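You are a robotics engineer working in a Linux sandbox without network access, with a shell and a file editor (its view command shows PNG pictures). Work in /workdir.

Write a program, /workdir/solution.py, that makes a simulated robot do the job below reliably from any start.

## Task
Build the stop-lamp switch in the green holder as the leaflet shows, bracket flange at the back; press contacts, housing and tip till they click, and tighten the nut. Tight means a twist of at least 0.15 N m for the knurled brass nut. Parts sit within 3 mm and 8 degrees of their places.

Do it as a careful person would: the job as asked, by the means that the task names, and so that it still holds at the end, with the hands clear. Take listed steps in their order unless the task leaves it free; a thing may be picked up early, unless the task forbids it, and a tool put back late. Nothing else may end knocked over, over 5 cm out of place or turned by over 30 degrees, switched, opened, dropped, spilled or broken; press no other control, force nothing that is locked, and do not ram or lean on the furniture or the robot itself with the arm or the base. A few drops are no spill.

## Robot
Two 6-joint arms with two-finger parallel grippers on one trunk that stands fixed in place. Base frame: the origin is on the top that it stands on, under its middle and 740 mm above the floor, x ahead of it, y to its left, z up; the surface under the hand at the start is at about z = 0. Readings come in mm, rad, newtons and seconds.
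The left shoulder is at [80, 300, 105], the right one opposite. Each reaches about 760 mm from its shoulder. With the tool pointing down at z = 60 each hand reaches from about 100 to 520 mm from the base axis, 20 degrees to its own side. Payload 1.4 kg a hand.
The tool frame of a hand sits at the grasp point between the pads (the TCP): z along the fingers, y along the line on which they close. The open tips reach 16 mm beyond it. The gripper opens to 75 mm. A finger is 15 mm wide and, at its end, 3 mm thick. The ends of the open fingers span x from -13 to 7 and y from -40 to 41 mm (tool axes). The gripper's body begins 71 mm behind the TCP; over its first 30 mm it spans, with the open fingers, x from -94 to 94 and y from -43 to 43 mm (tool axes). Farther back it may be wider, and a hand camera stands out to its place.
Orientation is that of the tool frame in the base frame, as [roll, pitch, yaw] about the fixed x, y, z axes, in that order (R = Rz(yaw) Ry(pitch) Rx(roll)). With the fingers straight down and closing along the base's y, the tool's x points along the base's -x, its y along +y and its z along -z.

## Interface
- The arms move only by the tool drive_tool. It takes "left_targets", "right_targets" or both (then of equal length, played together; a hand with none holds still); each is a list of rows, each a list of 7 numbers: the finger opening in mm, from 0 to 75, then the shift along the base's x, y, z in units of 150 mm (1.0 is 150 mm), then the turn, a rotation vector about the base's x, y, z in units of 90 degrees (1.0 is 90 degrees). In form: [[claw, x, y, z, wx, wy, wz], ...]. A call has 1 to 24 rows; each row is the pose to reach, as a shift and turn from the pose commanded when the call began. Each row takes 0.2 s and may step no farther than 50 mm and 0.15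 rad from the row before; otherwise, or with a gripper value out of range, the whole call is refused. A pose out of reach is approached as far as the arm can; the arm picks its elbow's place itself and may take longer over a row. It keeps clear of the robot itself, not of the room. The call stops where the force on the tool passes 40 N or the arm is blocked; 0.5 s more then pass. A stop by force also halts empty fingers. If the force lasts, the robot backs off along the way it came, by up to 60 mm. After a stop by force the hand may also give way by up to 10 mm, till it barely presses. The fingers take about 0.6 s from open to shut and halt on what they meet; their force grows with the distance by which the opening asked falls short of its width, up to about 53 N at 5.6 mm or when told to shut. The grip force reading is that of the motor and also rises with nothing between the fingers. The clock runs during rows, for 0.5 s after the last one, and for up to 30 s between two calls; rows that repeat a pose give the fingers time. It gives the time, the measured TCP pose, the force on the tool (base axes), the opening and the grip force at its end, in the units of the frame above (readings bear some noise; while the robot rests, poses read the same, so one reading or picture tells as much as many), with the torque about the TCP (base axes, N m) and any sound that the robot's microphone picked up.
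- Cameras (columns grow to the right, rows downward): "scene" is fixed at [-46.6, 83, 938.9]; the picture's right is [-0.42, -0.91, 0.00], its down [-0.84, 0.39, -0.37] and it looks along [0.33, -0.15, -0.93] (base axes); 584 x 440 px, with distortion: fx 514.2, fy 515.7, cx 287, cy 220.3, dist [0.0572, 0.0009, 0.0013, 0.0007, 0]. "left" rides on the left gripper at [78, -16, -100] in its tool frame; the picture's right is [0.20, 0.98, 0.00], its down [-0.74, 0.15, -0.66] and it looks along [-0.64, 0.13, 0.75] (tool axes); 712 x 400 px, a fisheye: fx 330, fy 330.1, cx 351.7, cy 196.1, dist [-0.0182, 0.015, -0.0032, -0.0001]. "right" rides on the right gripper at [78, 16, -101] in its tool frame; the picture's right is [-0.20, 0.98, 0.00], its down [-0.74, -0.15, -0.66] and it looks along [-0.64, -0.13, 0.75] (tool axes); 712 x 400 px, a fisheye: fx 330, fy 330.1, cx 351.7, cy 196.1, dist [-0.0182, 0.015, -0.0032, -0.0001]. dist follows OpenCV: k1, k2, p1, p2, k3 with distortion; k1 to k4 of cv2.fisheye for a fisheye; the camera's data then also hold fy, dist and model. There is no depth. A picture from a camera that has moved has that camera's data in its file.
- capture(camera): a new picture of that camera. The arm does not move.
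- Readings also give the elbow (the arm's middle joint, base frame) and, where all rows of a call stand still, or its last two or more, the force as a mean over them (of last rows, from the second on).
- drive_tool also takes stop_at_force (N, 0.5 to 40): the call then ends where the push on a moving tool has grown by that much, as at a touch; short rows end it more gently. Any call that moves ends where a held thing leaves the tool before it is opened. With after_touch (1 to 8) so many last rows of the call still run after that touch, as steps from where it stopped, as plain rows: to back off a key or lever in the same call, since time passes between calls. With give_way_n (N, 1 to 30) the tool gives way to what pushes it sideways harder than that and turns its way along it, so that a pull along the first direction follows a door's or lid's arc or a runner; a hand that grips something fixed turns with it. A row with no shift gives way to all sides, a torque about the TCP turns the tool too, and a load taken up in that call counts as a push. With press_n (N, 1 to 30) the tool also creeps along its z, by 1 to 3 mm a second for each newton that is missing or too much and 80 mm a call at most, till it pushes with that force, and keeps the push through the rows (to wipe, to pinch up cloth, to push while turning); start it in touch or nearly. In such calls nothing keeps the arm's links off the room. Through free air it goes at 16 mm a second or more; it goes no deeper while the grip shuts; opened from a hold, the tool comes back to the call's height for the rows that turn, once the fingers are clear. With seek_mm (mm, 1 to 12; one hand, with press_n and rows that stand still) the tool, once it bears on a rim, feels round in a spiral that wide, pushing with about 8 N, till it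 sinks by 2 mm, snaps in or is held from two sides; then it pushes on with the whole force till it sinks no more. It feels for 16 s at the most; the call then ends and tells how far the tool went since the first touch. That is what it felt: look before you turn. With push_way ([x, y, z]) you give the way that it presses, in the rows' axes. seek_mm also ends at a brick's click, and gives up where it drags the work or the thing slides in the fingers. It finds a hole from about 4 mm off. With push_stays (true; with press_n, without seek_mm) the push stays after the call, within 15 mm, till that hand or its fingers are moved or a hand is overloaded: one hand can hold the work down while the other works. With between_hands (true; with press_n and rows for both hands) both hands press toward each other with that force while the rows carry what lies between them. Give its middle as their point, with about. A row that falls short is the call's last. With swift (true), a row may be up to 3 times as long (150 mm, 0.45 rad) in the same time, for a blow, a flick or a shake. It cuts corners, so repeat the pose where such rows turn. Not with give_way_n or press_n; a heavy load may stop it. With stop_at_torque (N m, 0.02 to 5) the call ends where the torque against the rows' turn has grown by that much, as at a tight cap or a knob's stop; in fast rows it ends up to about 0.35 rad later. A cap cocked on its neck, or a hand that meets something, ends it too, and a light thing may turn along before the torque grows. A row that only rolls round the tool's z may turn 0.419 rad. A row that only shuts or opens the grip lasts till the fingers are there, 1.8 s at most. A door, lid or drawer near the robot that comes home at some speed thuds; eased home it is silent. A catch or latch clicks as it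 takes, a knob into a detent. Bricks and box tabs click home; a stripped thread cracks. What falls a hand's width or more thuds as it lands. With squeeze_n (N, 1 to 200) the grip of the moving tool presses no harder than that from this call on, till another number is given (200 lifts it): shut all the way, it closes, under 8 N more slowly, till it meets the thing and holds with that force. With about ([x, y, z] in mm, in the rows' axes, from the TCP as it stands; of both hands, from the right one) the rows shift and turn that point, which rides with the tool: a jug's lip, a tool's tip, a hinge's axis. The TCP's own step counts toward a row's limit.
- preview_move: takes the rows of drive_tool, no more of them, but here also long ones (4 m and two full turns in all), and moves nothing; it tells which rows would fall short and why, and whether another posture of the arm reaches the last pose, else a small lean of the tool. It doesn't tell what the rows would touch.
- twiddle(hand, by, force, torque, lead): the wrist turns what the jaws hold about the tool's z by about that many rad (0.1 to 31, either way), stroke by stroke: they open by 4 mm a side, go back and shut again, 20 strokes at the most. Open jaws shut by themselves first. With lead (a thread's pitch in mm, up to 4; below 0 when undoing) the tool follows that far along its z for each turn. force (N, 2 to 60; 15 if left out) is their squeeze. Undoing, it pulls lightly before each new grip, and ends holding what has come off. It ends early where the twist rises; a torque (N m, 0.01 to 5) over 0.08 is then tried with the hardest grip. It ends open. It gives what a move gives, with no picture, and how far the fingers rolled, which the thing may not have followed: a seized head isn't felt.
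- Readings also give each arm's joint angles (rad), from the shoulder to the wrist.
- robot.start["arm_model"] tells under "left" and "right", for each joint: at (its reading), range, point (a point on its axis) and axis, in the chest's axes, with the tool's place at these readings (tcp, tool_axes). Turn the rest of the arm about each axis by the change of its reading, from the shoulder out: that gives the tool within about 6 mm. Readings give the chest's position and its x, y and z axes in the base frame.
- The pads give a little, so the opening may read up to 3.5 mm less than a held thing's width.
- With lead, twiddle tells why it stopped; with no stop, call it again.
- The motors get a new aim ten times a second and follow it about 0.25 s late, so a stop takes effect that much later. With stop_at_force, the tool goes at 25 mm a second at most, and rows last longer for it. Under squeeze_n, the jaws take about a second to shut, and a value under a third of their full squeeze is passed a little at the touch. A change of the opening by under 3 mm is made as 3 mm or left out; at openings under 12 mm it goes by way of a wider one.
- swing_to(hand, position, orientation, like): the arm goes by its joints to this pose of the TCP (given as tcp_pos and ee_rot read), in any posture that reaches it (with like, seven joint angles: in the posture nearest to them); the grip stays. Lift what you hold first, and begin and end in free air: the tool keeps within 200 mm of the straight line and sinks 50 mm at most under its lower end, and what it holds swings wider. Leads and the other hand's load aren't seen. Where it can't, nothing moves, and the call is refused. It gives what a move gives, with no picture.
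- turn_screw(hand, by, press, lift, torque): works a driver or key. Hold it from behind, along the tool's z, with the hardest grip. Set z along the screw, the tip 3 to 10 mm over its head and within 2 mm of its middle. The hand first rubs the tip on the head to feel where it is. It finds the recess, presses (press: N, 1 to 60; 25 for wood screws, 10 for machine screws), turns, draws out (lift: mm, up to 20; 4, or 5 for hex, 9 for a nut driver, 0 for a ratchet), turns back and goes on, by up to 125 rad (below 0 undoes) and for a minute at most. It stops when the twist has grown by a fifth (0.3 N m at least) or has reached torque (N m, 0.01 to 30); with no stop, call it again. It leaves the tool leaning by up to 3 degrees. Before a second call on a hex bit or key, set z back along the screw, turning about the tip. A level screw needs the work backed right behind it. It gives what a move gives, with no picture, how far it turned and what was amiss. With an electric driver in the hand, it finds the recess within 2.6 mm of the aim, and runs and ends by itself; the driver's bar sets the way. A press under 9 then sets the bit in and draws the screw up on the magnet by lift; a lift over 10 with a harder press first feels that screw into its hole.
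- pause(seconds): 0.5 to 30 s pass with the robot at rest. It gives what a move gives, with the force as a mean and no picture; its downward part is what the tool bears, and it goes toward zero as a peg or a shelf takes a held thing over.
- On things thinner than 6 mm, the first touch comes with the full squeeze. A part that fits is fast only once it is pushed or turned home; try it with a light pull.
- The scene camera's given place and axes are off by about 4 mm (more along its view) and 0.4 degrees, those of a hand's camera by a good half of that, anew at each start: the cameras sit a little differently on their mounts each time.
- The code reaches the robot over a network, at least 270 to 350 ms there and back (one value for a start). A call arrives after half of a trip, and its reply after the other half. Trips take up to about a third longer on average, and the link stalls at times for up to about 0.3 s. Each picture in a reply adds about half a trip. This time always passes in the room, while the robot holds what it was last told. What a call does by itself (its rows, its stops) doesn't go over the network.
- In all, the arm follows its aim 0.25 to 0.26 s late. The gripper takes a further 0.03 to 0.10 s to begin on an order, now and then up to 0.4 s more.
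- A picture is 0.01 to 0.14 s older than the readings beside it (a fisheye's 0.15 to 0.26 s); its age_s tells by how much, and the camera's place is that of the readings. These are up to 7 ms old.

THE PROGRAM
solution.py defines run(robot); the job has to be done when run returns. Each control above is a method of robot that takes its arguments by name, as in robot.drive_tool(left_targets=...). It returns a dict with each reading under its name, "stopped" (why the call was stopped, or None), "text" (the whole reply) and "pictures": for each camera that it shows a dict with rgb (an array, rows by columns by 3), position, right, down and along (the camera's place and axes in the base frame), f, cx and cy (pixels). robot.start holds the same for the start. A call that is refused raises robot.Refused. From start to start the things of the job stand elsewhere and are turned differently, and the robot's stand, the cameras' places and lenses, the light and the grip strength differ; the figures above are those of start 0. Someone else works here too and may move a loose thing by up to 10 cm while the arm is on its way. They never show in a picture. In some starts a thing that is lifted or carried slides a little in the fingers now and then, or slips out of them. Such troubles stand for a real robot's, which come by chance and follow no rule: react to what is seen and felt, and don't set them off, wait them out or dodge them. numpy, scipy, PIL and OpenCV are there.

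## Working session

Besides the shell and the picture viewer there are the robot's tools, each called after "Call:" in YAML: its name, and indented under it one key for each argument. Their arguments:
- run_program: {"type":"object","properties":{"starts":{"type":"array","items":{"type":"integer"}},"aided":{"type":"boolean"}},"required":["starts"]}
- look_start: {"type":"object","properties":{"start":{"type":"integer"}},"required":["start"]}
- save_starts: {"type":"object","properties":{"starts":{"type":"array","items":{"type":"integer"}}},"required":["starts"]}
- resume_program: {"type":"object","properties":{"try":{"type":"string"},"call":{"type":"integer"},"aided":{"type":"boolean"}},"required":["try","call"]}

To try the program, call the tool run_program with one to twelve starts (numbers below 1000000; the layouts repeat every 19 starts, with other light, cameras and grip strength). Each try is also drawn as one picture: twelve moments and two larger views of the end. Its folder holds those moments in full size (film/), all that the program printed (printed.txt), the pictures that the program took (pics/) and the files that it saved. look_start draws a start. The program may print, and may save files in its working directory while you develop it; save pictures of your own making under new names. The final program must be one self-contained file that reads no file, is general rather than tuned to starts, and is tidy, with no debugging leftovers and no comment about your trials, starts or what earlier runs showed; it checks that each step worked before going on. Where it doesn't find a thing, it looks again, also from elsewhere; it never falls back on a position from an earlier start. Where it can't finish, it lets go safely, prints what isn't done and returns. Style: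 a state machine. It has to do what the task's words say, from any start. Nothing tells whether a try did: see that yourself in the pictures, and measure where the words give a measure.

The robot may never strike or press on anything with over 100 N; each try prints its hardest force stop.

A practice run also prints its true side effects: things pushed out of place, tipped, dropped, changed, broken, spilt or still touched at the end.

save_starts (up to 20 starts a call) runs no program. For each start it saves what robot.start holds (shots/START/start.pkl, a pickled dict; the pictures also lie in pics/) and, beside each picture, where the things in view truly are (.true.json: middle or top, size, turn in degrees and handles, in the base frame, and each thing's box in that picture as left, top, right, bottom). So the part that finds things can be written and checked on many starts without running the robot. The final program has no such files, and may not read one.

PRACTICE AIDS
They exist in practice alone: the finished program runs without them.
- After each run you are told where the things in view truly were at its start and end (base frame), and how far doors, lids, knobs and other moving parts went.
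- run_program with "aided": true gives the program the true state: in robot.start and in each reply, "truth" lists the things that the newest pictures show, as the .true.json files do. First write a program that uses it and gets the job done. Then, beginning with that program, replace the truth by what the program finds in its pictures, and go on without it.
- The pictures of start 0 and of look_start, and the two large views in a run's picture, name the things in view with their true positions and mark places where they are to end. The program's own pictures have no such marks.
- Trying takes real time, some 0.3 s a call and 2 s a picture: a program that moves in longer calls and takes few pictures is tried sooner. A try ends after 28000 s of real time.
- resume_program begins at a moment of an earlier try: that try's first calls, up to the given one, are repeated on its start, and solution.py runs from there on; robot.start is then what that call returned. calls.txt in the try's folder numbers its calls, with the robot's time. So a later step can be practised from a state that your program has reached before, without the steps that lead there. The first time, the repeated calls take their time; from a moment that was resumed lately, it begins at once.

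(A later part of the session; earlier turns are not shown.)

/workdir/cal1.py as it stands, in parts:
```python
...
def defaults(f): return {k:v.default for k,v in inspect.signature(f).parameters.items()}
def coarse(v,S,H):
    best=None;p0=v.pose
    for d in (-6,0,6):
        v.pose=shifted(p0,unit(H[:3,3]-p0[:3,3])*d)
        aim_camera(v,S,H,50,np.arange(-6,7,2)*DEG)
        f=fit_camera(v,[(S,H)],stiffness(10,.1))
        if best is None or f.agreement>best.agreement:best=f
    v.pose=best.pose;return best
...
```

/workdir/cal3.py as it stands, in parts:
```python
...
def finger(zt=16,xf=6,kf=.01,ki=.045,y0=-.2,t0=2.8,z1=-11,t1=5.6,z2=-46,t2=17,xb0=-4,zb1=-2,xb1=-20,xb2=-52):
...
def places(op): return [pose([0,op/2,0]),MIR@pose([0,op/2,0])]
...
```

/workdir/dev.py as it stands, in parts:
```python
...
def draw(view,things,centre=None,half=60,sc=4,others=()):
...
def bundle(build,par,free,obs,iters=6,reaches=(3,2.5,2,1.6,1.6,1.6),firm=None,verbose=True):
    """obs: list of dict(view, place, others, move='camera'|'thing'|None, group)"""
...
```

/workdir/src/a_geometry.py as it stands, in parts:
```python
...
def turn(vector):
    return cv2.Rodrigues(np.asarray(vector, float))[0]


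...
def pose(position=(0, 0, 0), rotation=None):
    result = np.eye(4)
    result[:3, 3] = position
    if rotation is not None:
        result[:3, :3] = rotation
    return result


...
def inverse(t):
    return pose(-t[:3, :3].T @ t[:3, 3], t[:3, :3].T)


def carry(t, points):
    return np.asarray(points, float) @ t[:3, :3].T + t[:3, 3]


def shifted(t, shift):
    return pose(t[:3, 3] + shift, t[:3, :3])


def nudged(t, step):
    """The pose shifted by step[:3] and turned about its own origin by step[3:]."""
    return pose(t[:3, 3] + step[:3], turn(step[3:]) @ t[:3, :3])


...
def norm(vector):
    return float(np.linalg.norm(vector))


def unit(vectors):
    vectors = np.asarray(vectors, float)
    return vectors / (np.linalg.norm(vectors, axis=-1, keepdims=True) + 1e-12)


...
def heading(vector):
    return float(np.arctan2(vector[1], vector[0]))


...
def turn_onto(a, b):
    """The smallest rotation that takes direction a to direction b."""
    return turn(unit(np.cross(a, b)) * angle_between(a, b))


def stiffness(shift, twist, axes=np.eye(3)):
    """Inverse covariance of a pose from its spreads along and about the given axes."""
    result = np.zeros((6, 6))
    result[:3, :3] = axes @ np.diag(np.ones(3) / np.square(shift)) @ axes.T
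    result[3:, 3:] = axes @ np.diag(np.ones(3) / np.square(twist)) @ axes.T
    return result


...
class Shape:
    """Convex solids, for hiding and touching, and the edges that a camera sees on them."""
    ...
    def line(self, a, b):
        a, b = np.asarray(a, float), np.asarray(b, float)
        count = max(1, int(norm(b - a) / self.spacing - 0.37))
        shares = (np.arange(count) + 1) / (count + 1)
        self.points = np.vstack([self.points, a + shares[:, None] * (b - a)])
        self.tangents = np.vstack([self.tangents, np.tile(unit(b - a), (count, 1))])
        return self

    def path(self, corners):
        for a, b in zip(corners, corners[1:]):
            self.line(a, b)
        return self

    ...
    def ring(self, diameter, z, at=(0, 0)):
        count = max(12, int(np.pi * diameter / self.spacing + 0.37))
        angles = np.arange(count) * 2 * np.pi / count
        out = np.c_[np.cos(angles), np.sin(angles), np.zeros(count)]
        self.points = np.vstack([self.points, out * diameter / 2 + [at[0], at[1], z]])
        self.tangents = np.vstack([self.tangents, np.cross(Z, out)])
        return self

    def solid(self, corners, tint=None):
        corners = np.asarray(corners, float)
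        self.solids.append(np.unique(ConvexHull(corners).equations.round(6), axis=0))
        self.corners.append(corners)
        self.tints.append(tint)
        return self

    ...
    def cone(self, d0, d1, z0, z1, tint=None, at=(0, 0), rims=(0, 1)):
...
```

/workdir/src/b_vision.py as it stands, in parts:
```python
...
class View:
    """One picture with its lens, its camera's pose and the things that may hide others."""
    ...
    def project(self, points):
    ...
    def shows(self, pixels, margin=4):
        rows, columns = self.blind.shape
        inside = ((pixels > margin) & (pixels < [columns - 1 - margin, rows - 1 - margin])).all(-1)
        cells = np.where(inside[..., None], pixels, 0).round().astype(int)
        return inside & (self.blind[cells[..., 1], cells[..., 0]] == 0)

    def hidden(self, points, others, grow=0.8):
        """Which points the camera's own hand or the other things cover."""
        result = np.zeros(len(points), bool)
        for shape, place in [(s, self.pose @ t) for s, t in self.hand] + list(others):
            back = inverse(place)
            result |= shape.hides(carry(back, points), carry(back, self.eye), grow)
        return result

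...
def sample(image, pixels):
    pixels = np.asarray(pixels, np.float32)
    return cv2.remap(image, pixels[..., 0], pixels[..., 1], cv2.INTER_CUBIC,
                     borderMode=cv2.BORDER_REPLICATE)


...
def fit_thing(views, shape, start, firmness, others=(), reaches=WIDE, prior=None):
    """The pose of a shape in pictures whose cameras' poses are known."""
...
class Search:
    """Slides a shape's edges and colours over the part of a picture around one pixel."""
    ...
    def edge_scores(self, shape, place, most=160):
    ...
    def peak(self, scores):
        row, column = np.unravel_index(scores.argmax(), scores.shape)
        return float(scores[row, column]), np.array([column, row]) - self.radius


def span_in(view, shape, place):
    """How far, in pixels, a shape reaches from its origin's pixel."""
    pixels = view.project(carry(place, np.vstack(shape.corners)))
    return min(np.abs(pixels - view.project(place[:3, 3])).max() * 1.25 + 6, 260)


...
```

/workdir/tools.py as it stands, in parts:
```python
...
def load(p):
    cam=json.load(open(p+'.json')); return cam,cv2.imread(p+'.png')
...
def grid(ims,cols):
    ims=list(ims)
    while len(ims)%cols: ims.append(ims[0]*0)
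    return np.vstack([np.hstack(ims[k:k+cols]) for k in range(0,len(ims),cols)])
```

View /workdir/v/a.png

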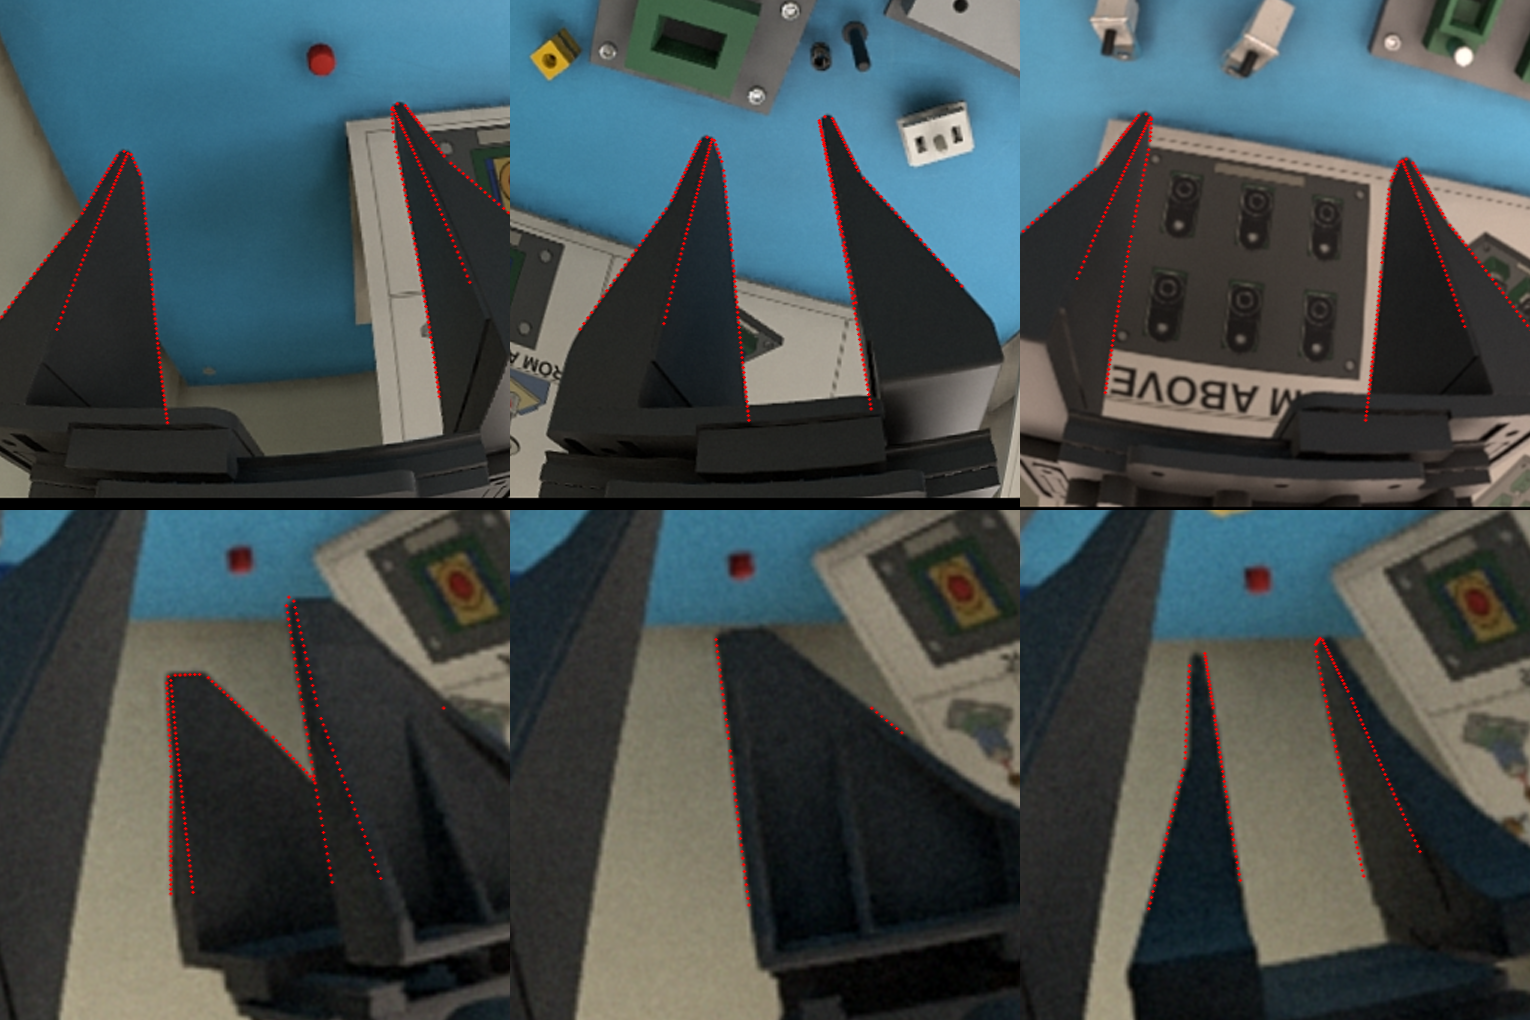

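```bash
cd /workdir
cat > cal4.py <<'E'
from dev import *
import cal1,cal3
from cal1 import defaults
def holder():
    s=Shape(1.6).box(63.4,89.3,.5,8,'grey').box(40,47.9,8,23,'green').rim(16.75,28.7,23).rim(8.25,36.2,8,(-25.8,0))
    for i in(-1,1):
        for j in(-1,1): s.cone(7.5,7.5,8,10.9,'white',(i*22,j*36),rims=(1,))
    return s
H=pose([315,-80,0]);HS=holder()
def load_views():
    try: return pickle.load(open('views.pkl','rb'))
    except Exception: pass
    out=[]
    for n in(0,2,3):
        st,log=pickle.load(open(f'runs/004_start{n}/log.pkl','rb'))
        for r in log:
            if r['tag'] in('cal','fr','lf'):
                for c,p in r['pics'].items(): out.append((n,c,p))
    for f in sorted(glob.glob('runs/003_start0/pics/*_right.png'))[1:]:
        p=json.load(open(f[:-4]+'.json'));p['rgb']=cv2.imread(f)[...,::-1].copy();out.append((100,'right',p))
    res=[]
    for n,c,p in out:
        v=View(p)
        if not v.shows(v.project(H[:3,3]),30):continue
        f=cal1.coarse(v,HS,H)
        if f.agreement>.65 and f.count>200: res.append((n,c,p,v.pose))
    pickle.dump(res,open('views.pkl','wb'));return res
F=cal3.finger(**pickle.load(open('finger.pkl','rb')))
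def mk(x):
    v=View(x[2]);v.pose=x[3];v.n=x[0]
    M=shifted(cal3.MM[x[1]],{0:[-.8,3.5,5],100:[-.8,3.5,5],2:[-1,-.8,.7],3:[-1.9,-.7,6]}[x[0]] if x[1]=='right' else [0,0,2]);v.hand=[(F,inverse(M)@t) for t in cal3.places(75)]
    return v
def rect(v,x0,x1,y0,y1,z,s=6):
    A,B=np.meshgrid(np.arange(x1,x0,-1/s),np.arange(y1,y0,-1/s),indexing='ij')
    im=sample(v.rgb[...,::-1].copy(),v.project(np.stack([A,B,A*0+z],-1)))
    for k in range(0,im.shape[1],10*s): im[:,k]//=2
    for k in range(0,im.shape[0],10*s): im[k]//=2
    return im
def near(V,P,ns=None,k=99):
    c=[v for v in V if (ns is None or v.n in ns) and v.shows(v.project(P),25) and not v.hidden(np.array([P],float),[],6)[0] and v.project(P)[1]<290]
    return sorted(c,key=lambda v:norm(v.eye-P))[:k]
if __name__=='__main__':
    V=[mk(x) for x in load_views()];print(len(V))
    a=near(V,[263,59,20],[0,100,3]);b=near(V,[263,-215,10],[0,100,3]);print(len(a),len(b))
    cv2.imwrite('v/a.png',grid([rect(a[0],233,293,-11,129,5),rect(a[0],233,293,-11,129,22),rect(a[2],233,293,-11,129,5),rect(a[2],233,293,-11,129,22),rect(b[0],233,293,-285,-145,5),rect(b[2],233,293,-285,-145,5)],2))
E
python3 cal4.py
```

```text
113
36 34
```

View /workdir/v/a.png

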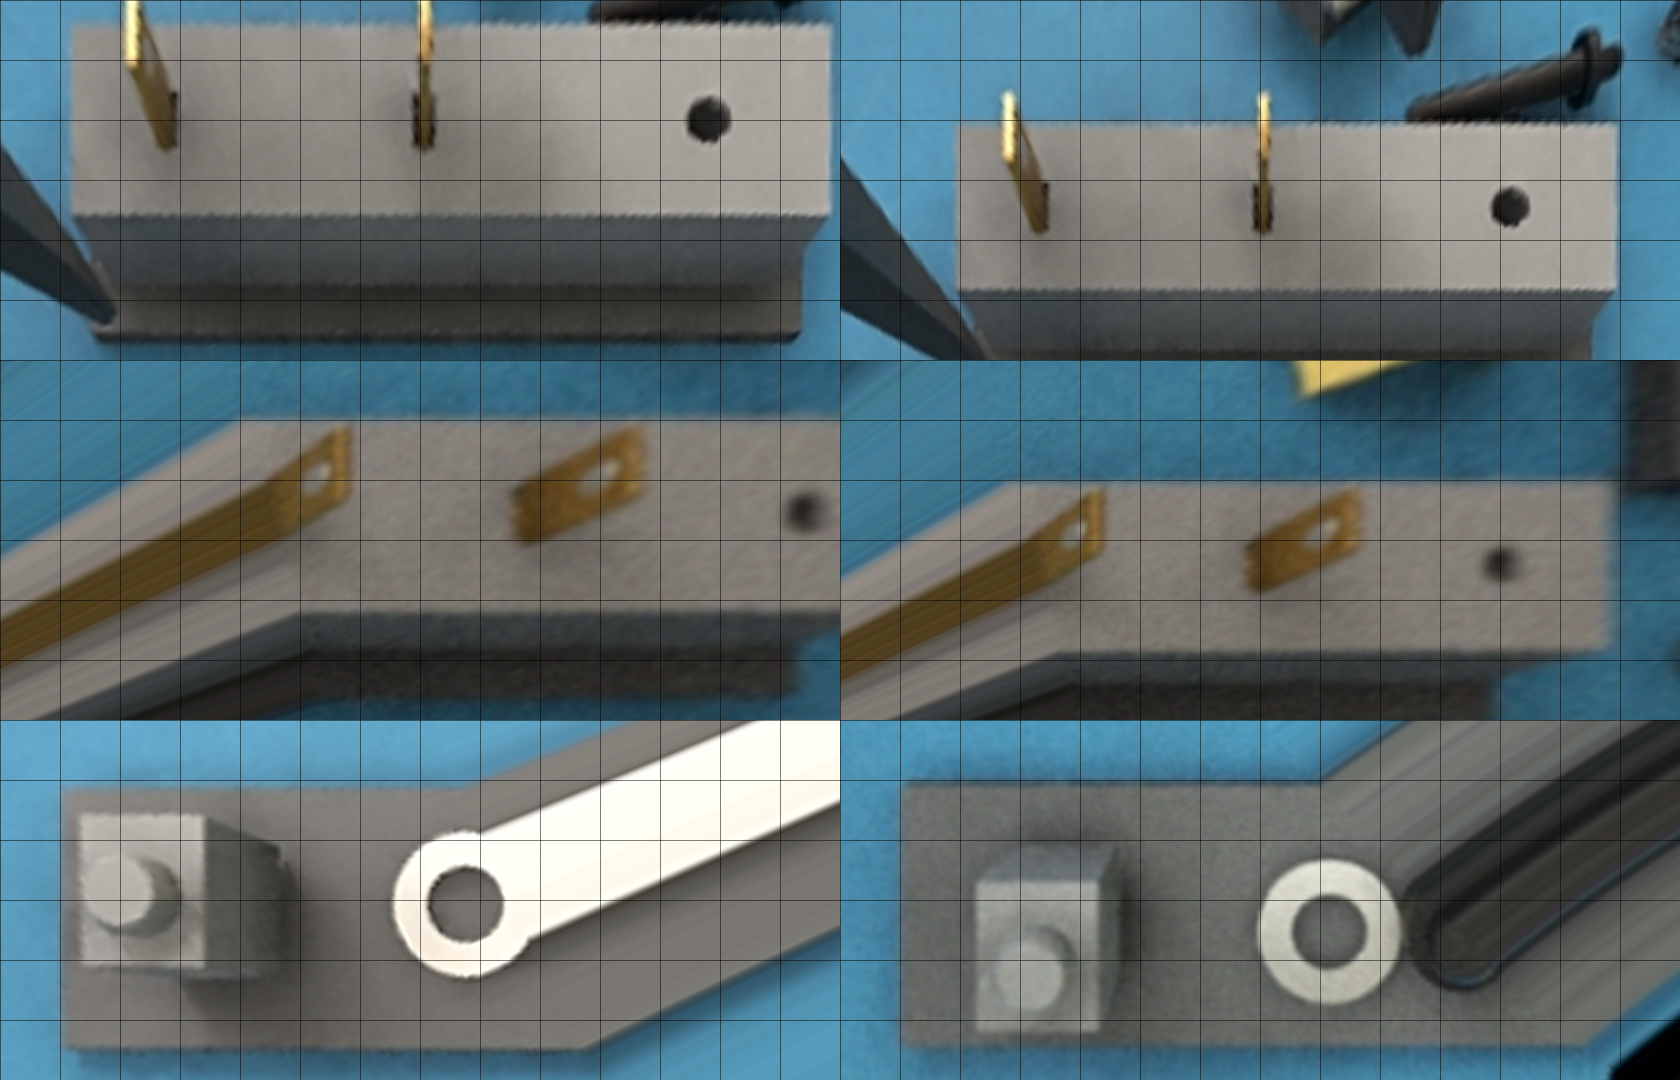

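```bash
cd /workdir; cat > cal5.py <<'E'
from cal4 import *
V=[mk(x) for x in load_views()]
for v in V: v.pose=shifted(v.pose,[5,0,0])
H=pose([320,-80,0])
def rack(px=44,py=118,pz=5,bx=28,by=110,bz=22,hy=-37.3,hd=6.4):
    return Shape(2).box(px,py,0.3,pz,'grey').box(bx,by,pz,bz,'grey').ring(hd,bz,(0,hy))
def plate(px=44,py=120,pz=5,gx=22,gy=18,gz=26,g0=31,gx0=0,pd=10,pz2=32,b0=-32,bd=16,bz=17,bd2=10,bz2=23):
    return Shape(1.8).box(px,py,0.3,pz,'grey').box(gx,gy,pz,gz,'grey',(gx0,g0)).cone(pd,pd,gz,pz2,'grey',(0,g0)).cone(bd,bd,pz,bz,'dark',(0,b0)).cone(bd2,bd2,bz,bz2,'dark',(0,b0),rims=(1,))
def base(fx=13,fy=25,fz=12,lx=28,ly=34,lz=15,sx=24,sy=30,sz=19,pd=5,pz=26,pd2=3,hy=9,hx=9,hw=4.4):
    s=Shape(1.2).box(fx,fy,0,fz,'white',rims=(0,)).box(lx,ly,fz,lz,'white').box(sx,sy,lz,sz,'white',rims=(1,)).cone(pd,pd,sz,pz,'white',rims=(0,)).cone(pd,pd2,pz,28,'white',rims=())
    for j in(-1,1): s.rim(hx,hw,sz,(0,j*hy))
    return s
def spring(d=8,h=14): return Shape(.8).cone(d,d,0,h,'dark')
def slider(w=15,w2=15,h=16,hd=7.6,b0=6,b1=10): return Shape(1).box(w,w2,0,h,'yellow').ring(hd,h).rim(w,w2,b0).rim(w,w2,b1)
def plunger(sd=4.6,c0=6,c1=8,cd=10.6,rd=5.8,h=40): return Shape(1).cone(sd,sd,0,c0,'dark',rims=(0,)).cone(cd,cd,c0,c1,'dark').cone(rd,rd,c1,h,'dark',rims=(1,))
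def housing(bx=28,by=34,bz=35,nd=12,nz=49.5,nd2=10,hd=6.6,rx=16,ry=2,r0=14.5,rz=37):
    s=Shape(1.3).box(bx,by,0,bz,'blue').cone(nd,nd,bz,nz,'steel',rims=(0,)).cone(nd,nd2,nz,51,'steel',rims=(1,)).ring(hd,51)
    for j in(-1,1): s.box(rx,ry,bz,rz,'blue',(0,j*r0),rims=(1,))
    return s
def bracket(x0=-14,x1=18,w=26,t=2,fz=-20,hd=13):
    s=Shape(1.2);prof=[(x0,0),(x0,t),(x1,t),(x1,fz),(x1-t,fz),(x1-t,0),(x0,0)]
    for j in(-1,1): s.path([(x,j*w/2,z) for x,z in prof])
    for x,z in prof[:5]: s.line((x,-w/2,z),(x,w/2,z))
    s.ring(hd,t)
    s.solid([(x,j*w/2,z) for x in(x0,x1) for j in(-1,1) for z in(0,t)],'yellow').solid([(x,j*w/2,z) for x in(x1-t,x1) for j in(-1,1) for z in(fz,t)],'yellow')
    return s
def washer(d=24,hd=13,t=2): return Shape(1.2).cone(d,d,0,t,'steel').ring(hd,t)
def nut(d=24,hd=12,t=9): return Shape(1.2).cone(d,d,0,t,'yellow').ring(hd,t)
def tip(d=14,h=12,d2=12,h0=10.5): return Shape(1).cone(d,d,0,h0,'red',rims=(0,)).cone(d,d2,h0,h,'red',rims=(1,))
def contact(w=10,t=1.2,h=28,hd=3.6,hz=24):
    s=Shape(.8).box(w,t,16.5,h,'yellow',rims=(1,));return s
truth={}
for n in(0,2,3):
    for c in('scene','left','right'):
        for t in json.load(open(f'shots/{n}/pics/000_{c}.true.json'))['things']: truth[n,t['name']]=t
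def place(n,name):
    n=n%100
    if name=='rack':return pose([263.5,54.7,0])
    if name=='plate':return pose([264,-215.5,0])
    if name=='contact':return pose([263,59,6])
    t=truth[n,name];R=turn(Z*(t['yaw']+90)*DEG)
    if name=='pedal bracket':
        R=R@turn(Y*-34*DEG);return pose(np.array(t['centre'])-R@[2,0,-9],R)
    return pose([*t['centre'][:2],round(t['foot_top_z'][0])],R)
ims=[]
for name,f,fixed in [('rack',rack,[]),('plate',plate,[]),('white terminal base',base,[]),('steel spring',spring,[]),('yellow slider',slider,[]),('black plunger',plunger,[]),('blue switch housing',housing,[]),('pedal bracket',bracket,[]),('steel washer',washer,[]),('knurled brass nut',nut,[]),('red rubber tip',tip,[]),('contact',contact,['hd','hz'])]:
    if len(sys.argv)>1 and f.__name__ not in sys.argv: continue
    par=defaults(f);obs=[];S=f(**par)
    for n in(0,100,2,3):
        if n==100 and f is plunger: continue
        P=place(n,name);C=carry(P,np.vstack(S.corners).mean(0))
        for v in near(V,C,[n],14):
            if norm(v.eye-C)>290:continue
            oth=[(HS,H)]
            s=Search(v,v.project(P[:3,3]),5,span_in(v,S,P));sc,sh=s.peak(s.edge_scores(S,P))
            v.pose=pose(v.eye,turn_onto(v.ray(v.project(P[:3,3])+sh),P[:3,3]-v.eye)@v.pose[:3,:3])
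            ft=fit_thing([v],S,P,stiffness(1.5,[.01,.01,.02]),oth,reaches=(4,3,2,2))
            if ft.agreement>.33: obs.append(dict(view=v,place=ft.pose,move='thing',others=oth,a=ft.agreement,C=C))
    print(name,len(obs),np.round(np.mean([o['a'] for o in obs]),2),end=' ')
    if not obs: continue
    # lateral freedom only: stiff along the line of sight
    par=bundle(f,par,[k for k in par if k not in fixed],obs,8,reaches=(3,3,2.5,2,1.6),firm=stiffness(.12,.002))
    S=f(**par);obs.sort(key=lambda o:norm(o['view'].eye-o['C']))
    for o in obs[:2]:
        h=int(span_in(o['view'],S,o['place'])*.62);im=draw(o['view'],[(S,o['place'])],o['C'],h,150/h,o['others']);ims.append(cv2.resize(im,(300,300)))
    for v,x in zip(V,load_views()): v.pose=shifted(x[3],[5,0,0])
cv2.imwrite('v/a.png',grid(ims,6))
E
python3 cal5.py
```

```text
rack 22 0.8 rms 0.174 {'px': (43.71, 0.03), 'py': (118.38, 0.06), 'pz': (5.08, 0.04), 'bx': (28.03, 0.02), 'by': (110.85, 0.05), 'bz': (21.35, 0.03), 'hy': (-37.25, 0.04), 'hd': (5.83, 0.06)}
plate 35 0.67 rms 0.191 {'px': (43.85, 0.02), 'py': (120.08, 0.03), 'pz': (4.79, 0.02), 'gx': (21.83, 0.03), 'gy': (18.06, 0.03), 'gz': (28.0, 0.04), 'g0': (31.6, 0.02), 'gx0': (1.14, 0.02), 'pd': (10.61, 0.06), 'pz2': (33.37, 0.06), 'b0': (-32.36, 0.03), 'bd': (16.53, 0.03), 'bz': (16.97, 0.06), 'bd2': (9.19, 0.07), 'bz2': (21.75, 0.06)}
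white terminal base 41 0.78 rms 0.173 {'fx': (12.61, 0.08), 'fy': (24.92, 0.09), 'fz': (13.39, 0.06), 'lx': (28.17, 0.03), 'ly': (34.07, 0.03), 'lz': (14.41, 0.04), 'sx': (24.12, 0.02), 'sy': (30.11, 0.03), 'sz': (18.87, 0.02), 'pd': (5.23, 0.04), 'pz': (26.0, 0.35), 'pd2': (3.0, 0.35), 'hy': (8.93, 0.01), 'hx': (9.15, 0.04), 'hw': (4.31, 0.03)}
steel spring 40 0.87 rms 0.229 {'d': (8.21, 0.02), 'h': (13.47, 0.04)}
yellow slider 36 0.85 rms 0.174 {'w': (15.04, 0.02), 'w2': (15.03, 0.02), 'h': (15.88, 0.02), 'hd': (7.06, 0.04), 'b0': (5.49, 0.04), 'b1': (8.94, 0.04)}
black plunger 29 0.8 rms 0.186 {'sd': (4.01, 0.15), 'c0': (6.91, 0.12), 'c1': (8.2, 0.08), 'cd': (10.83, 0.05), 'rd': (5.51, 0.02), 'h': (39.92, 0.06)}
blue switch housing 26 0.73 rms 0.199 {'bx': (28.21, 0.02), 'by': (34.09, 0.02), 'bz': (34.86, 0.03), 'nd': (11.6, 0.04), 'nz': (49.5, 0.35), 'nd2': (9.75, 0.04), 'hd': (5.84, 0.06), 'rx': (16.68, 0.13), 'ry': (2.17, 0.05), 'r0': (14.19, 0.02), 'rz': (36.02, 0.05)}
pedal bracket 39 0.8 rms 0.176 {'x0': (-14.05, 0.02), 'x1': (17.95, 0.02), 'w': (26.07, 0.02), 't': (2.02, 0.02), 'fz': (-20.21, 0.03), 'hd': (11.94, 0.03)}
steel washer 35 0.81 rms 0.167 {'d': (23.77, 0.03), 'hd': (12.5, 0.03), 't': (2.03, 0.03)}
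knurled brass nut 3 0.88 rms 0.213 {'d': (23.97, 0.08), 'hd': (11.64, 0.15), 't': (8.46, 0.07)}
red rubber tip 20 0.6 rms 0.185 {'d': (12.86, 0.05), 'h': (11.32, 0.04), 'd2': (11.22, 0.05), 'h0': (10.5, 0.35)}
contact 27 0.75 rms 0.201 {'w': (9.58, 0.04), 't': (1.33, 0.05), 'h': (28.04, 0.07)}
```

View /workdir/v/a.png

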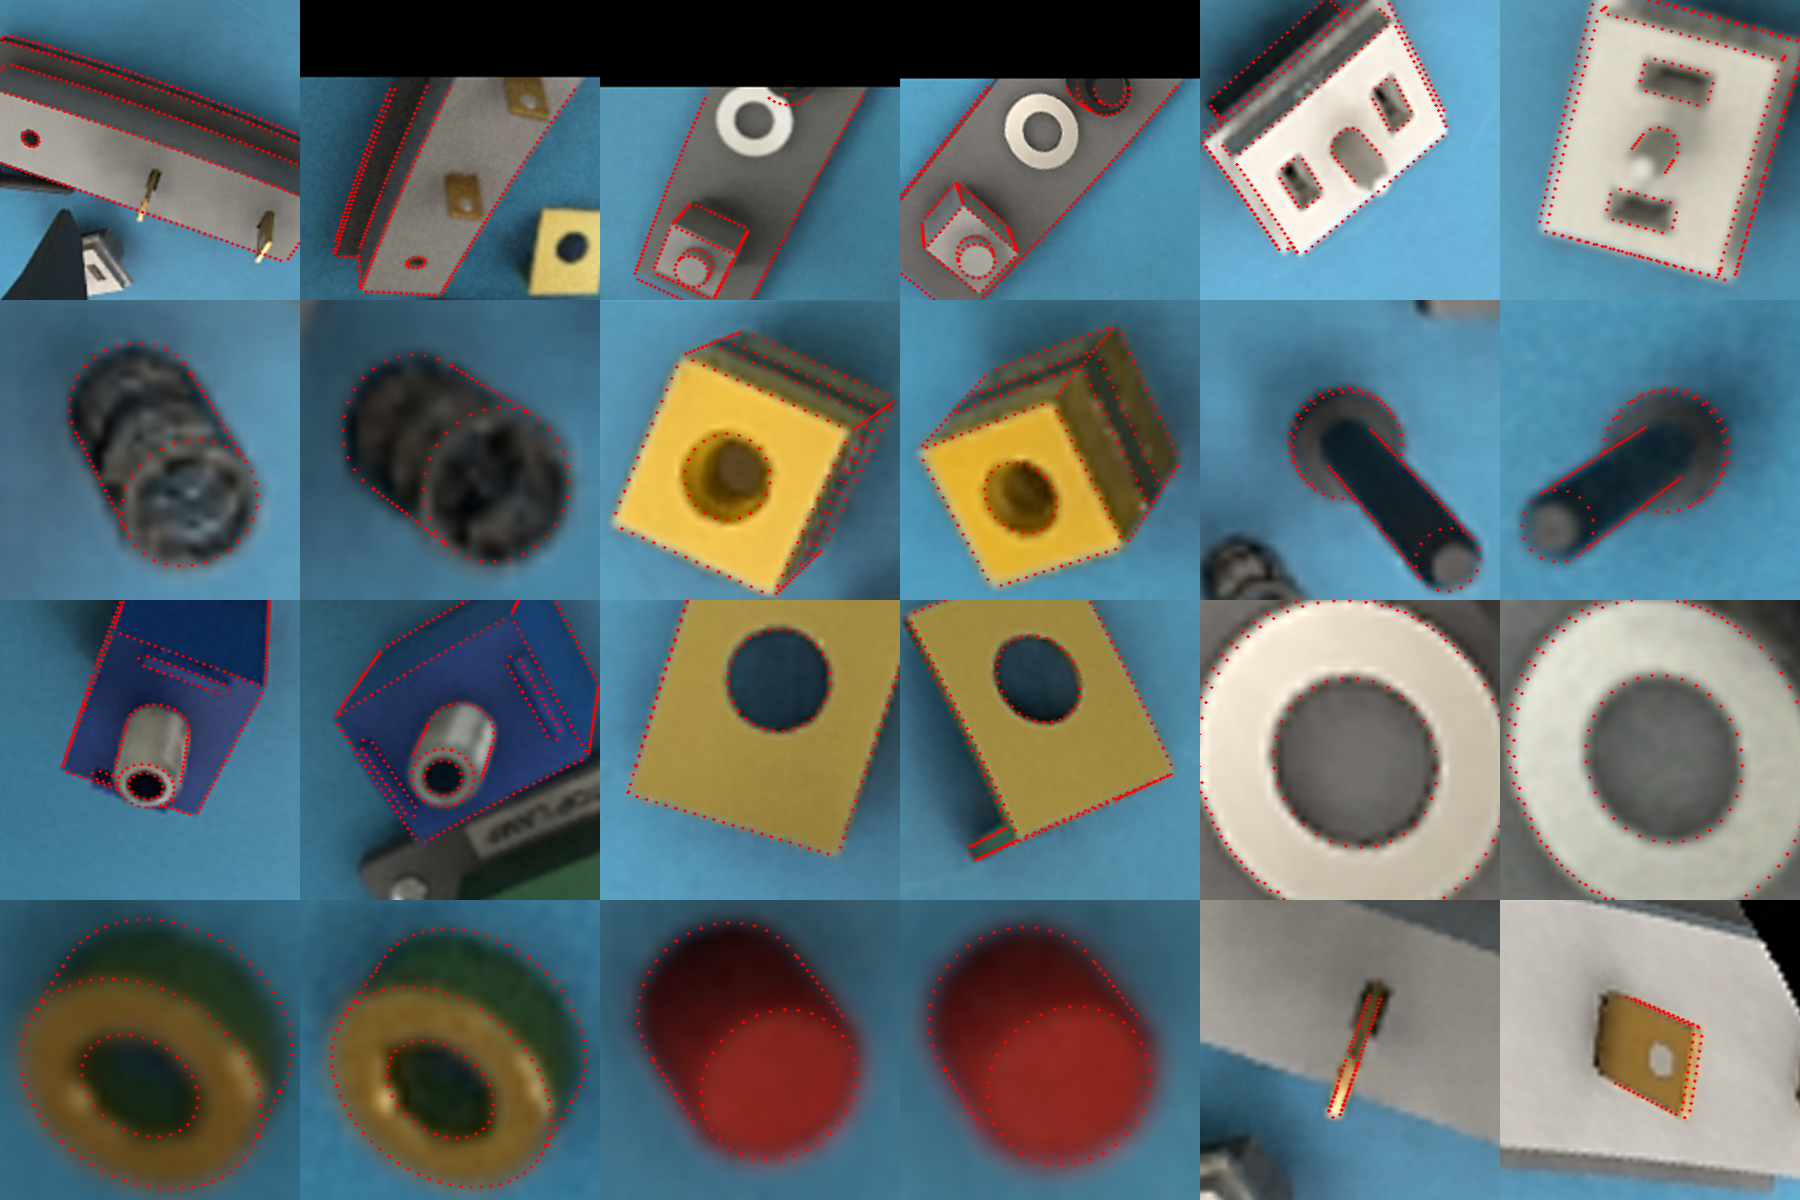

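```bash
cd /workdir
cat > src/c_models.py <<'E'


# ---------------------------------------------------------------------------- the hands

MIRROR = np.diag([1.0, -1, 1, 1])
TIP = 16.0


def finger_shape():
    """The finger on the tool's +y side, shut."""
    def inner(x, z):
        return np.array([x, -0.3 + 0.047 * (TIP - z), z])

    front = [inner(6, z) for z in (TIP, -10.4, -46)]
    outer = [p + Y * thick for p, thick in zip(front, (3.25, 6.5, 19.4))]
    back = [inner(-4.4, TIP), inner(-22.9, -2), inner(-55.6, -40)]
    waist, root = inner(-30.1, -10.4), [inner(6, -56), inner(-75, -56)]
    shape = Shape(1.5).path(outer).path(back).line(front[0], front[2])
    shape.line(outer[0], front[0]).line(front[0], back[0])
    shape.solid(front[:2] + outer[:2] + back[:2] + [waist, back[0] + 3 * Y, back[1] + 4 * Y, waist + 5 * Y])
    return shape.solid([front[1], outer[1], waist, waist + 5 * Y] + root + [p + 22 * Y for p in root])


def palm_shape(side):
    """The gripper's body with the wrist, and the camera on its arm."""
    y = 16 * side
    shape = Shape(12).box(92, 108, -101, -56, at=(-30, 0)).cone(76, 76, -215, -101)
    shape.box(34, 36, -122, -86, at=(80, y))
    return shape.solid([(x, y + dy, z + dz) for x, z in ((25, -150), (85, -122))
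                        for dy in (-12, 12) for dz in (-14, 6)])


FINGER = finger_shape()


def finger_places(opening):
    return [pose(Y * opening / 2), MIRROR @ pose(Y * opening / 2)]


# ---------------------------------------------------------------------------- fixtures

def holder_shape():
    shape = Shape(1.6).box(63.4, 89.3, 0.5, 8, "grey").box(40, 47.9, 8, 23, "green")
    shape.rim(16.75, 28.7, 23).rim(8.25, 36.2, 8, (-25.8, 0))
    for x, y in itertools.product((-22, 22), (-36, 36)):
        shape.cone(7.5, 7.5, 8, 10.9, "grey", (x, y), rims=(1,))
    return shape


def rack_shape():
    shape = Shape(2).box(43.7, 118.4, 0.3, 5, "grey").box(28, 110.8, 5, 21.4, "grey")
    return shape.ring(5.9, 21.4, (0, -37.3))


def stand_shape():
    shape = Shape(1.8).box(43.9, 120, 0.3, 4.9, "grey").box(21.9, 18, 4.9, 28, "grey", (1.1, 31.6))
    shape.cone(10.6, 10.6, 28, 33.4, "grey", (0, 31.6)).cone(16.5, 16.5, 4.9, 17, "dark", (0, -32.3))
    return shape.cone(9.4, 9.4, 17, 21.8, "dark", (0, -32.3), rims=(1,))


HOLDER, RACK, STAND = holder_shape(), rack_shape(), stand_shape()


# ---------------------------------------------------------------------------- parts

def base_shape():
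    shape = Shape(1.2).box(12.6, 24.9, 0, 12, "white", rims=(0,)).box(28.1, 34.1, 12, 14.4, "white")
    shape.box(24.1, 30.1, 14.4, 18.9, "white", rims=(1,)).cone(5.2, 5.2, 18.9, 26, "white", rims=(0,))
    shape.cone(5.2, 3, 26, 28, "white", rims=())
    return shape.rim(9.15, 4.3, 18.9, (0, 8.95)).rim(9.15, 4.3, 18.9, (0, -8.95))


def contact_shape():
    return Shape(0.8).box(9.6, 1.3, 16.5, 28, "yellow", rims=(1,)).box(6.3, 1.3, 0, 16.5, "yellow", rims=(0,))


def spring_shape():
    return Shape(0.8).cone(8.2, 8.2, 0.2, 13.7, "dark")


def slider_shape():
    return Shape(1).box(15, 15, 0, 15.9, "yellow").ring(7.1, 15.9).rim(15, 15, 5.5).rim(15, 15, 8.9)


def plunger_shape():
    shape = Shape(1).cone(4.4, 4.4, 0, 6.5, "dark", rims=(0,)).cone(10.8, 10.8, 6.5, 8.2, "dark")
    return shape.cone(5.5, 5.5, 8.2, 39.5, "dark", rims=()).cone(5.5, 3.6, 39.5, 41, "dark", rims=(1,))


def housing_shape():
    shape = Shape(1.3).box(28.2, 34.1, 0, 34.9, "blue").cone(11.6, 11.6, 34.9, 49.5, "grey", rims=(0,))
    shape.cone(11.6, 9.75, 49.5, 51, "grey", rims=(1,)).ring(5.9, 51)
    for y in (-14.3, 14.3):
        shape.box(16.5, 2.1, 34.9, 36.4, "blue", (0, y), rims=(1,))
    return shape


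def bracket_shape():
    """The origin lies under the hole; the flange hangs down on the +x side."""
    profile = [(-14, 0), (-14, 2), (18, 2), (18, -20.1), (16, -20.1), (16, 0), (-14, 0)]
    shape = Shape(1.2).ring(12, 2)
    for y in (-13, 13):
        shape.path([(x, y, z) for x, z in profile])
    for x, z in profile[:5]:
        shape.line((x, -13, z), (x, 13, z))
    shape.solid(list(itertools.product((-14, 18), (-13, 13), (0, 2))), "yellow")
    return shape.solid(list(itertools.product((16, 18), (-13, 13), (-20.1, 2))), "yellow")


def washer_shape():
    return Shape(1.2).cone(23.8, 23.8, 0, 2, "grey").ring(12.5, 2)


def nut_shape():
    return Shape(1.2).cone(23.9, 23.9, 0, 8.8, "yellow").ring(11.7, 8.8)


def tip_shape():
    return Shape(1).cone(13.2, 13.2, 0, 10.5, "red", rims=(0,)).cone(13.2, 11.2, 10.5, 11.6, "red", rims=(1,))
E
cat > src/d_arm.py <<'E'


# ---------------------------------------------------------------------------- arms

JOINTS = [0, 1, 3, 4, 5, 6]
FINGERS_DOWN = np.diag([-1.0, 1, -1])
POSE_WEIGHT = np.array([1, 1, 1, 150, 150, 150])


class Chain:
    """An arm's kinematics, as the robot reads them or with errors in the joints' zeros and sag."""

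    ERROR_SPREAD = np.array([0.02] + [0.035] * 5 + [0.01] * 3 + [1.0] * 3 + [0.004] * 3)

    def __init__(self, start, side):
        model = start["arm_model"][side]
        chest = np.array(start["chest position"], float).round()
        self.home = np.array(model["at"])[JOINTS]
        self.limits = np.array(model["range"])[JOINTS]
        self.points = np.array(model["point"])[JOINTS] + chest
        self.axes = unit(np.array(model["axis"])[JOINTS])
        self.tool = pose(model["tcp"] + chest,
                         Rotation.from_matrix(np.array(model["tool_axes"]).T).as_matrix())
        self.errors = None

    def plain(self, joints):
        rotation, shift, axes, points = np.eye(3), np.zeros(3), [], []
        for axis, point, angle in zip(self.axes, self.points, joints - self.home):
            axes.append(rotation @ axis)
            points.append(rotation @ point + shift)
            rotation = rotation @ turn(axis * angle)
            shift = points[-1] - rotation @ point
        tool, axes = pose(shift, rotation) @ self.tool, np.array(axes)
        return tool, np.vstack([np.cross(axes, tool[:3, 3] - np.array(points)).T, axes.T])

    def forward(self, joints):
        """The tool's pose and its Jacobian."""
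        tool, jacobian = self.plain(joints)
        if self.errors is None:
            return tool, jacobian
        sag = np.r_[0, self.errors[6:9] * jacobian[2, 1:4] / 300, 0, 0]
        tool, jacobian = self.plain(joints + self.errors[:6] + sag)
        return tool @ pose(self.errors[9:12], turn(self.errors[12:])), jacobian

    def guess(self, tool):
        """Joint angles from the arm's build, good enough to start from."""
        shoulder, elbow, wrist, hand = self.points[1], self.points[2], self.points[3], self.points[5]
        length = self.points[4, 2] - self.tool[2, 3]
        centre = tool[:3, 3] - length * tool[:3, 2]
        swing = heading(centre - self.points[0])
        local = turn(-Z * swing) @ tool[:3, :3]
        pitch = np.arctan2(-local[0, 2], -local[2, 2])
        local = turn(-Y * pitch) @ local
        roll = np.arctan2(local[1, 2], -local[2, 2])
        spin = heading(-(turn(-X * roll) @ local)[:, 0])
        drop = wrist[2] - self.points[4, 2]
        aim = np.array([norm((centre - self.points[0])[:2]) - (shoulder - self.points[0])[0],
                        centre[2] - shoulder[2]]) + drop * np.array([np.sin(pitch), np.cos(pitch)])
        upper, fore = (elbow - shoulder)[::2], (wrist - elbow)[::2]
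        bend = np.arccos(np.clip((aim @ aim - upper @ upper - fore @ fore)
                                 / (2 * norm(upper) * norm(fore)), -1, 1))
        rise = heading(aim) + np.arctan2(norm(fore) * np.sin(bend), norm(upper) + norm(fore) * np.cos(bend))
        first, second = heading(upper) - rise, bend - (heading(upper) - heading(fore))
        signs = np.sign([self.axes[0, 2], 1, 1, 1, self.axes[4, 0], self.axes[5, 2]])
        return self.home + signs * [swing, first, second, pitch - first - second, roll, spin]

    def solve(self, tool, joints=None):
        """The joint angles for a tool pose, limits aside; None where there are none."""
        joints = self.guess(tool) if joints is None else joints
        for _ in range(12):
            reached, jacobian = self.forward(joints)
            miss = gap(tool, reached) * POSE_WEIGHT
            if np.abs(miss).max() < 0.03:
                return joints
            weighted = jacobian * POSE_WEIGHT[:, None]
            step = np.linalg.solve(weighted.T @ weighted + 4 * np.eye(6), weighted.T @ miss)
            joints = joints + step * min(1, 0.4 / np.abs(step).max())
        return None

    def room(self, joints):
        """How far the joints are from their nearest limit."""
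        if joints is None:
            return -1.0
        return float(min((joints - self.limits[:, 0]).min(), (self.limits[:, 1] - joints).min()))


class Arm:
    """One arm: where its hand truly is, what it was last told, and its moves."""

    LAG = np.array([2, 4, 4, 9, 6, 10]) * 1e-3
    MOST_LAG = np.array([9, 13, 14, 22, 16, 20]) * 1e-3
    RUN_UP = np.array([12, 16, 22, 30, 22, 26]) * 1e-3
    LAST_WAY = np.array([1, 1, 1, -1, 1, 1])
    JOINT_STIFFNESS = np.array([80, 80, 80, 10, 10, 10]) * 1e3
    MARGIN = 0.04

    def __init__(self, robot, side):
        self.robot, self.side, self.reply = robot, side, robot.start
        self.sign = 1 if side == "right" else -1
        self.told, self.true = Chain(robot.start, side), Chain(robot.start, side)
        self.true.errors = np.zeros(15)
        self.palm = palm_shape(self.sign)
        lens = np.array([[-0.2031, -0.7385, -0.643], [0.9792, -0.1533, -0.1332], [0, -0.6565, 0.7543]])
        if side == "left":
            lens = np.diag([1, -1, 1]) @ lens @ np.diag([-1, 1, 1])
        self.read_mount = pose([78.2, 16.2 * self.sign, -100], Rotation.from_matrix(lens).as_matrix())
        self.mount = shifted(self.read_mount, 1.5 * Z)
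        self.read = self.told.home.copy()
        self.command = self.read.copy()
        self.bias = np.zeros(6)
        self.lead = self.LAG * self.LAST_WAY
        self.grip, self.opening = 75.0, 75.0
        self.sightings = []

    @property
    def joints(self):
        return self.read + self.bias

    @property
    def tool(self):
        return self.true.forward(self.joints)[0]

    @property
    def force(self):
        return np.array(self.reply[self.side + "_contact_force"], float)

    def solids(self, tool=None, opening=None):
        tool = self.tool if tool is None else tool
        places = finger_places(self.opening if opening is None else opening)
        return [(FINGER, tool @ place) for place in places] + [(self.palm, tool)]

    def reach(self, tool, joints=None):
        """The joint angles that truly bring the tool to a pose, or None."""
        joints = self.true.solve(tool, joints)
        return joints if self.true.room(joints) > self.MARGIN else None

    def take(self, reply):
        self.reply = reply
        self.opening = float(reply[self.side + "_opening"])
        angles = np.array(reply[self.side + "_joint angles"], float)[JOINTS]
        tool = pose(reply[self.side + "_tcp_pos"],
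                    Rotation.from_euler("xyz", reply[self.side + "_ee_rot"]).as_matrix())
        solved = self.told.solve(tool, angles)
        self.read = angles if solved is None else (angles + solved) / 2
        return reply

    def look(self):
        """A picture from the hand's camera, placed by the calibrated readings."""
        view = View(self.robot.capture(camera=self.side)["pictures"][self.side])
        solved = self.told.solve(view.read_pose @ inverse(self.read_mount), self.read)
        if solved is not None:
            self.read = (self.read + solved) / 2
        view.joints = self.read.copy()
        view.pose = self.tool @ self.mount
        view.hand = self.solids(inverse(self.mount))[:2] + [(CARRIAGE, inverse(self.mount))]
        return view

    def seen_at(self, view):
        """Takes the hand's pose from a view whose camera was fitted to a fixture."""
        joints = self.true.solve(view.pose @ inverse(self.mount), self.joints)
        if joints is not None:
            self.bias = joints - self.read

    def rows(self, commands):
        origin = self.told.plain(self.command)[0]
        steps = [gap(self.told.plain(command)[0], origin) for command in commands]
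        return [[float(v) for v in (self.grip, *step[:3] / 150, *step[3:] / (np.pi / 2))] for step in steps]

    def send(self, commands, **options):
        """Plays joint commands as rows; False if the robot ended the move early."""
        low, high = self.told.limits[:, 0] + 0.004, self.told.limits[:, 1] - 0.004
        commands = [np.clip(command, low, high) for command in commands]
        for first in range(0, len(commands), 20):
            batch = commands[first:first + 20]
            reply = self.robot.drive_tool(**{self.side + "_targets": self.rows(batch)}, **options)
            self.take(reply)
            self.command = batch[-1]
            if reply["stopped"]:
                self.command = self.read.copy()
                return False
        return True

    def spread(self, commands, pace):
        """Fills in rows between the commands, so that no row is longer than pace."""
        rows, last = [], self.command
        for command in commands:
            jacobian = self.told.plain((last + command) / 2)[1]
            move = jacobian @ (command - last)
            count = int(np.ceil(max(norm(move[:3]) / pace, norm(move[3:]) / 0.115,
                                    np.abs(command - last)[:3].max() / 0.085, 1e-3)))
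            rows += [last + (command - last) * (i + 1) / count for i in range(count)]
            last = command
        return rows

    def anchor(self):
        """In free air the command lies near the reading; mends the record where it doesn't."""
        lag = self.command - self.read
        if (np.abs(lag) > self.MOST_LAG).any():
            self.command = self.read + np.clip(lag, -self.LAG, self.LAG)

    def travel(self, waypoints, pace=32, settle=False):
        """Goes through joint waypoints in free air.

        With settle, every joint comes to rest from its usual side, so that friction and play
        leave the hand at the same offset from the command each time.
        """
        if np.abs(waypoints[-1] - self.joints).max() > 0.25:
            self.bias, self.lead = np.zeros(6), self.LAG * self.LAST_WAY
        end = waypoints[-1] + self.lead * settle
        commands = list(waypoints[:-1]) + [end - self.RUN_UP * self.LAST_WAY * settle]
        rows = self.spread(commands, pace)
        if settle:
            rows += [rows[-1]] + [end - self.RUN_UP * self.LAST_WAY * s for s in (0.6, 0.25, 0.08, 0)]
        done = self.send(rows + [rows[-1]])
        self.anchor()
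        return done

    def learn_lead(self):
        """After a settled move, notes how far the command leads the hand."""
        self.lead = self.command - self.joints

    def line(self, tool, stride=4):
        """Joint waypoints along the straight line to a pose, or None if it leaves the reach."""
        start, joints, waypoints = self.tool, self.joints, []
        step = gap(tool, start)
        count = int(np.ceil(max(norm(step[:3]) / stride, norm(step[3:]) / 0.06, 1e-3)))
        for index in range(count):
            joints = self.true.solve(nudged(start, step * (index + 1) / count), joints)
            if self.true.room(joints) < -0.03:
                return None
            waypoints.append(joints)
        return waypoints

    def load(self, joints, force):
        """How far the command must lead the joints for the tool to push with a force."""
        return self.true.forward(joints)[1][:3].T @ force / self.JOINT_STIFFNESS

    def set_grip(self, opening, **options):
        self.grip = float(np.clip(opening, 0, 75))
        return self.send([self.command] * 3, **options)


CARRIAGE = Shape().box(100, 140, -101, -52, at=(-40, 0))
E
cat > build.sh <<'E'
#!/bin/bash
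# build.sh [exp file]: concatenates src into solution.py, plus an optional development tail
cd /workdir; cat src/*.py "$@" > solution.py; python3 -m py_compile solution.py && rm -rf __pycache__/solution*
E
chmod +x build.sh
cat > t.py <<'E'
from dev import *
st,log=pickle.load(open('runs/004_start0/log.pkl','rb'))
for side in('right','left'):
    C=Chain(st,side);rng=np.random.default_rng(0);E=[]
    for i in range(200):
        q=C.home+rng.uniform(-1,1,6)*[1.2,.7,.7,.5,.6,1.8];T=C.plain(q)[0];E.append(C.guess(T)-q)
    print(np.percentile(np.abs(E),95,axis=0))
    t=time.time();C.errors=np.zeros(15);print(C.solve(T)-q,time.time()-t)
C=Chain(st,'right');A=[];B=[]
for r in log:
    if r['side']!='right':continue
    q=np.array(r['r']['right_joint angles'])[JOINTS];qc=C.solve(pose(r['p'],r['R']),q)
    A.append(qc-q);B.append(C.plain(q)[1].T@np.r_[r['r']['right_contact_force'],np.array(r['r']['right_wrist_torque'])*1000]/1000)
A=np.array(A);B=np.array(B)
for j in range(6): print(j,np.polyfit(A[:,j],B[:,j],1),np.corrcoef(A[:,j],B[:,j])[0,1].round(2),B[:,j].std().round(2))
E
python3 t.py
```

```text
[0.17 0.21 0.38 0.18 0.12 0.14]
[-0. -0.  0. -0. -0. -0.] 0.0018494129180908203
[0.17 0.21 0.38 0.18 0.12 0.14]
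[-0. -0.  0. -0. -0. -0.] 0.0015108585357666016
0 [-1.79 -0.01] -0.01 0.22
1 [31.2   0.04] 0.37 0.37
2 [-126.83    0.3 ] -0.58 0.94
3 [38.6   0.11] 0.46 0.69
4 [-3.93  0.03] -0.17 0.1
5 [-5.63 -0.01] -0.56 0.11
```

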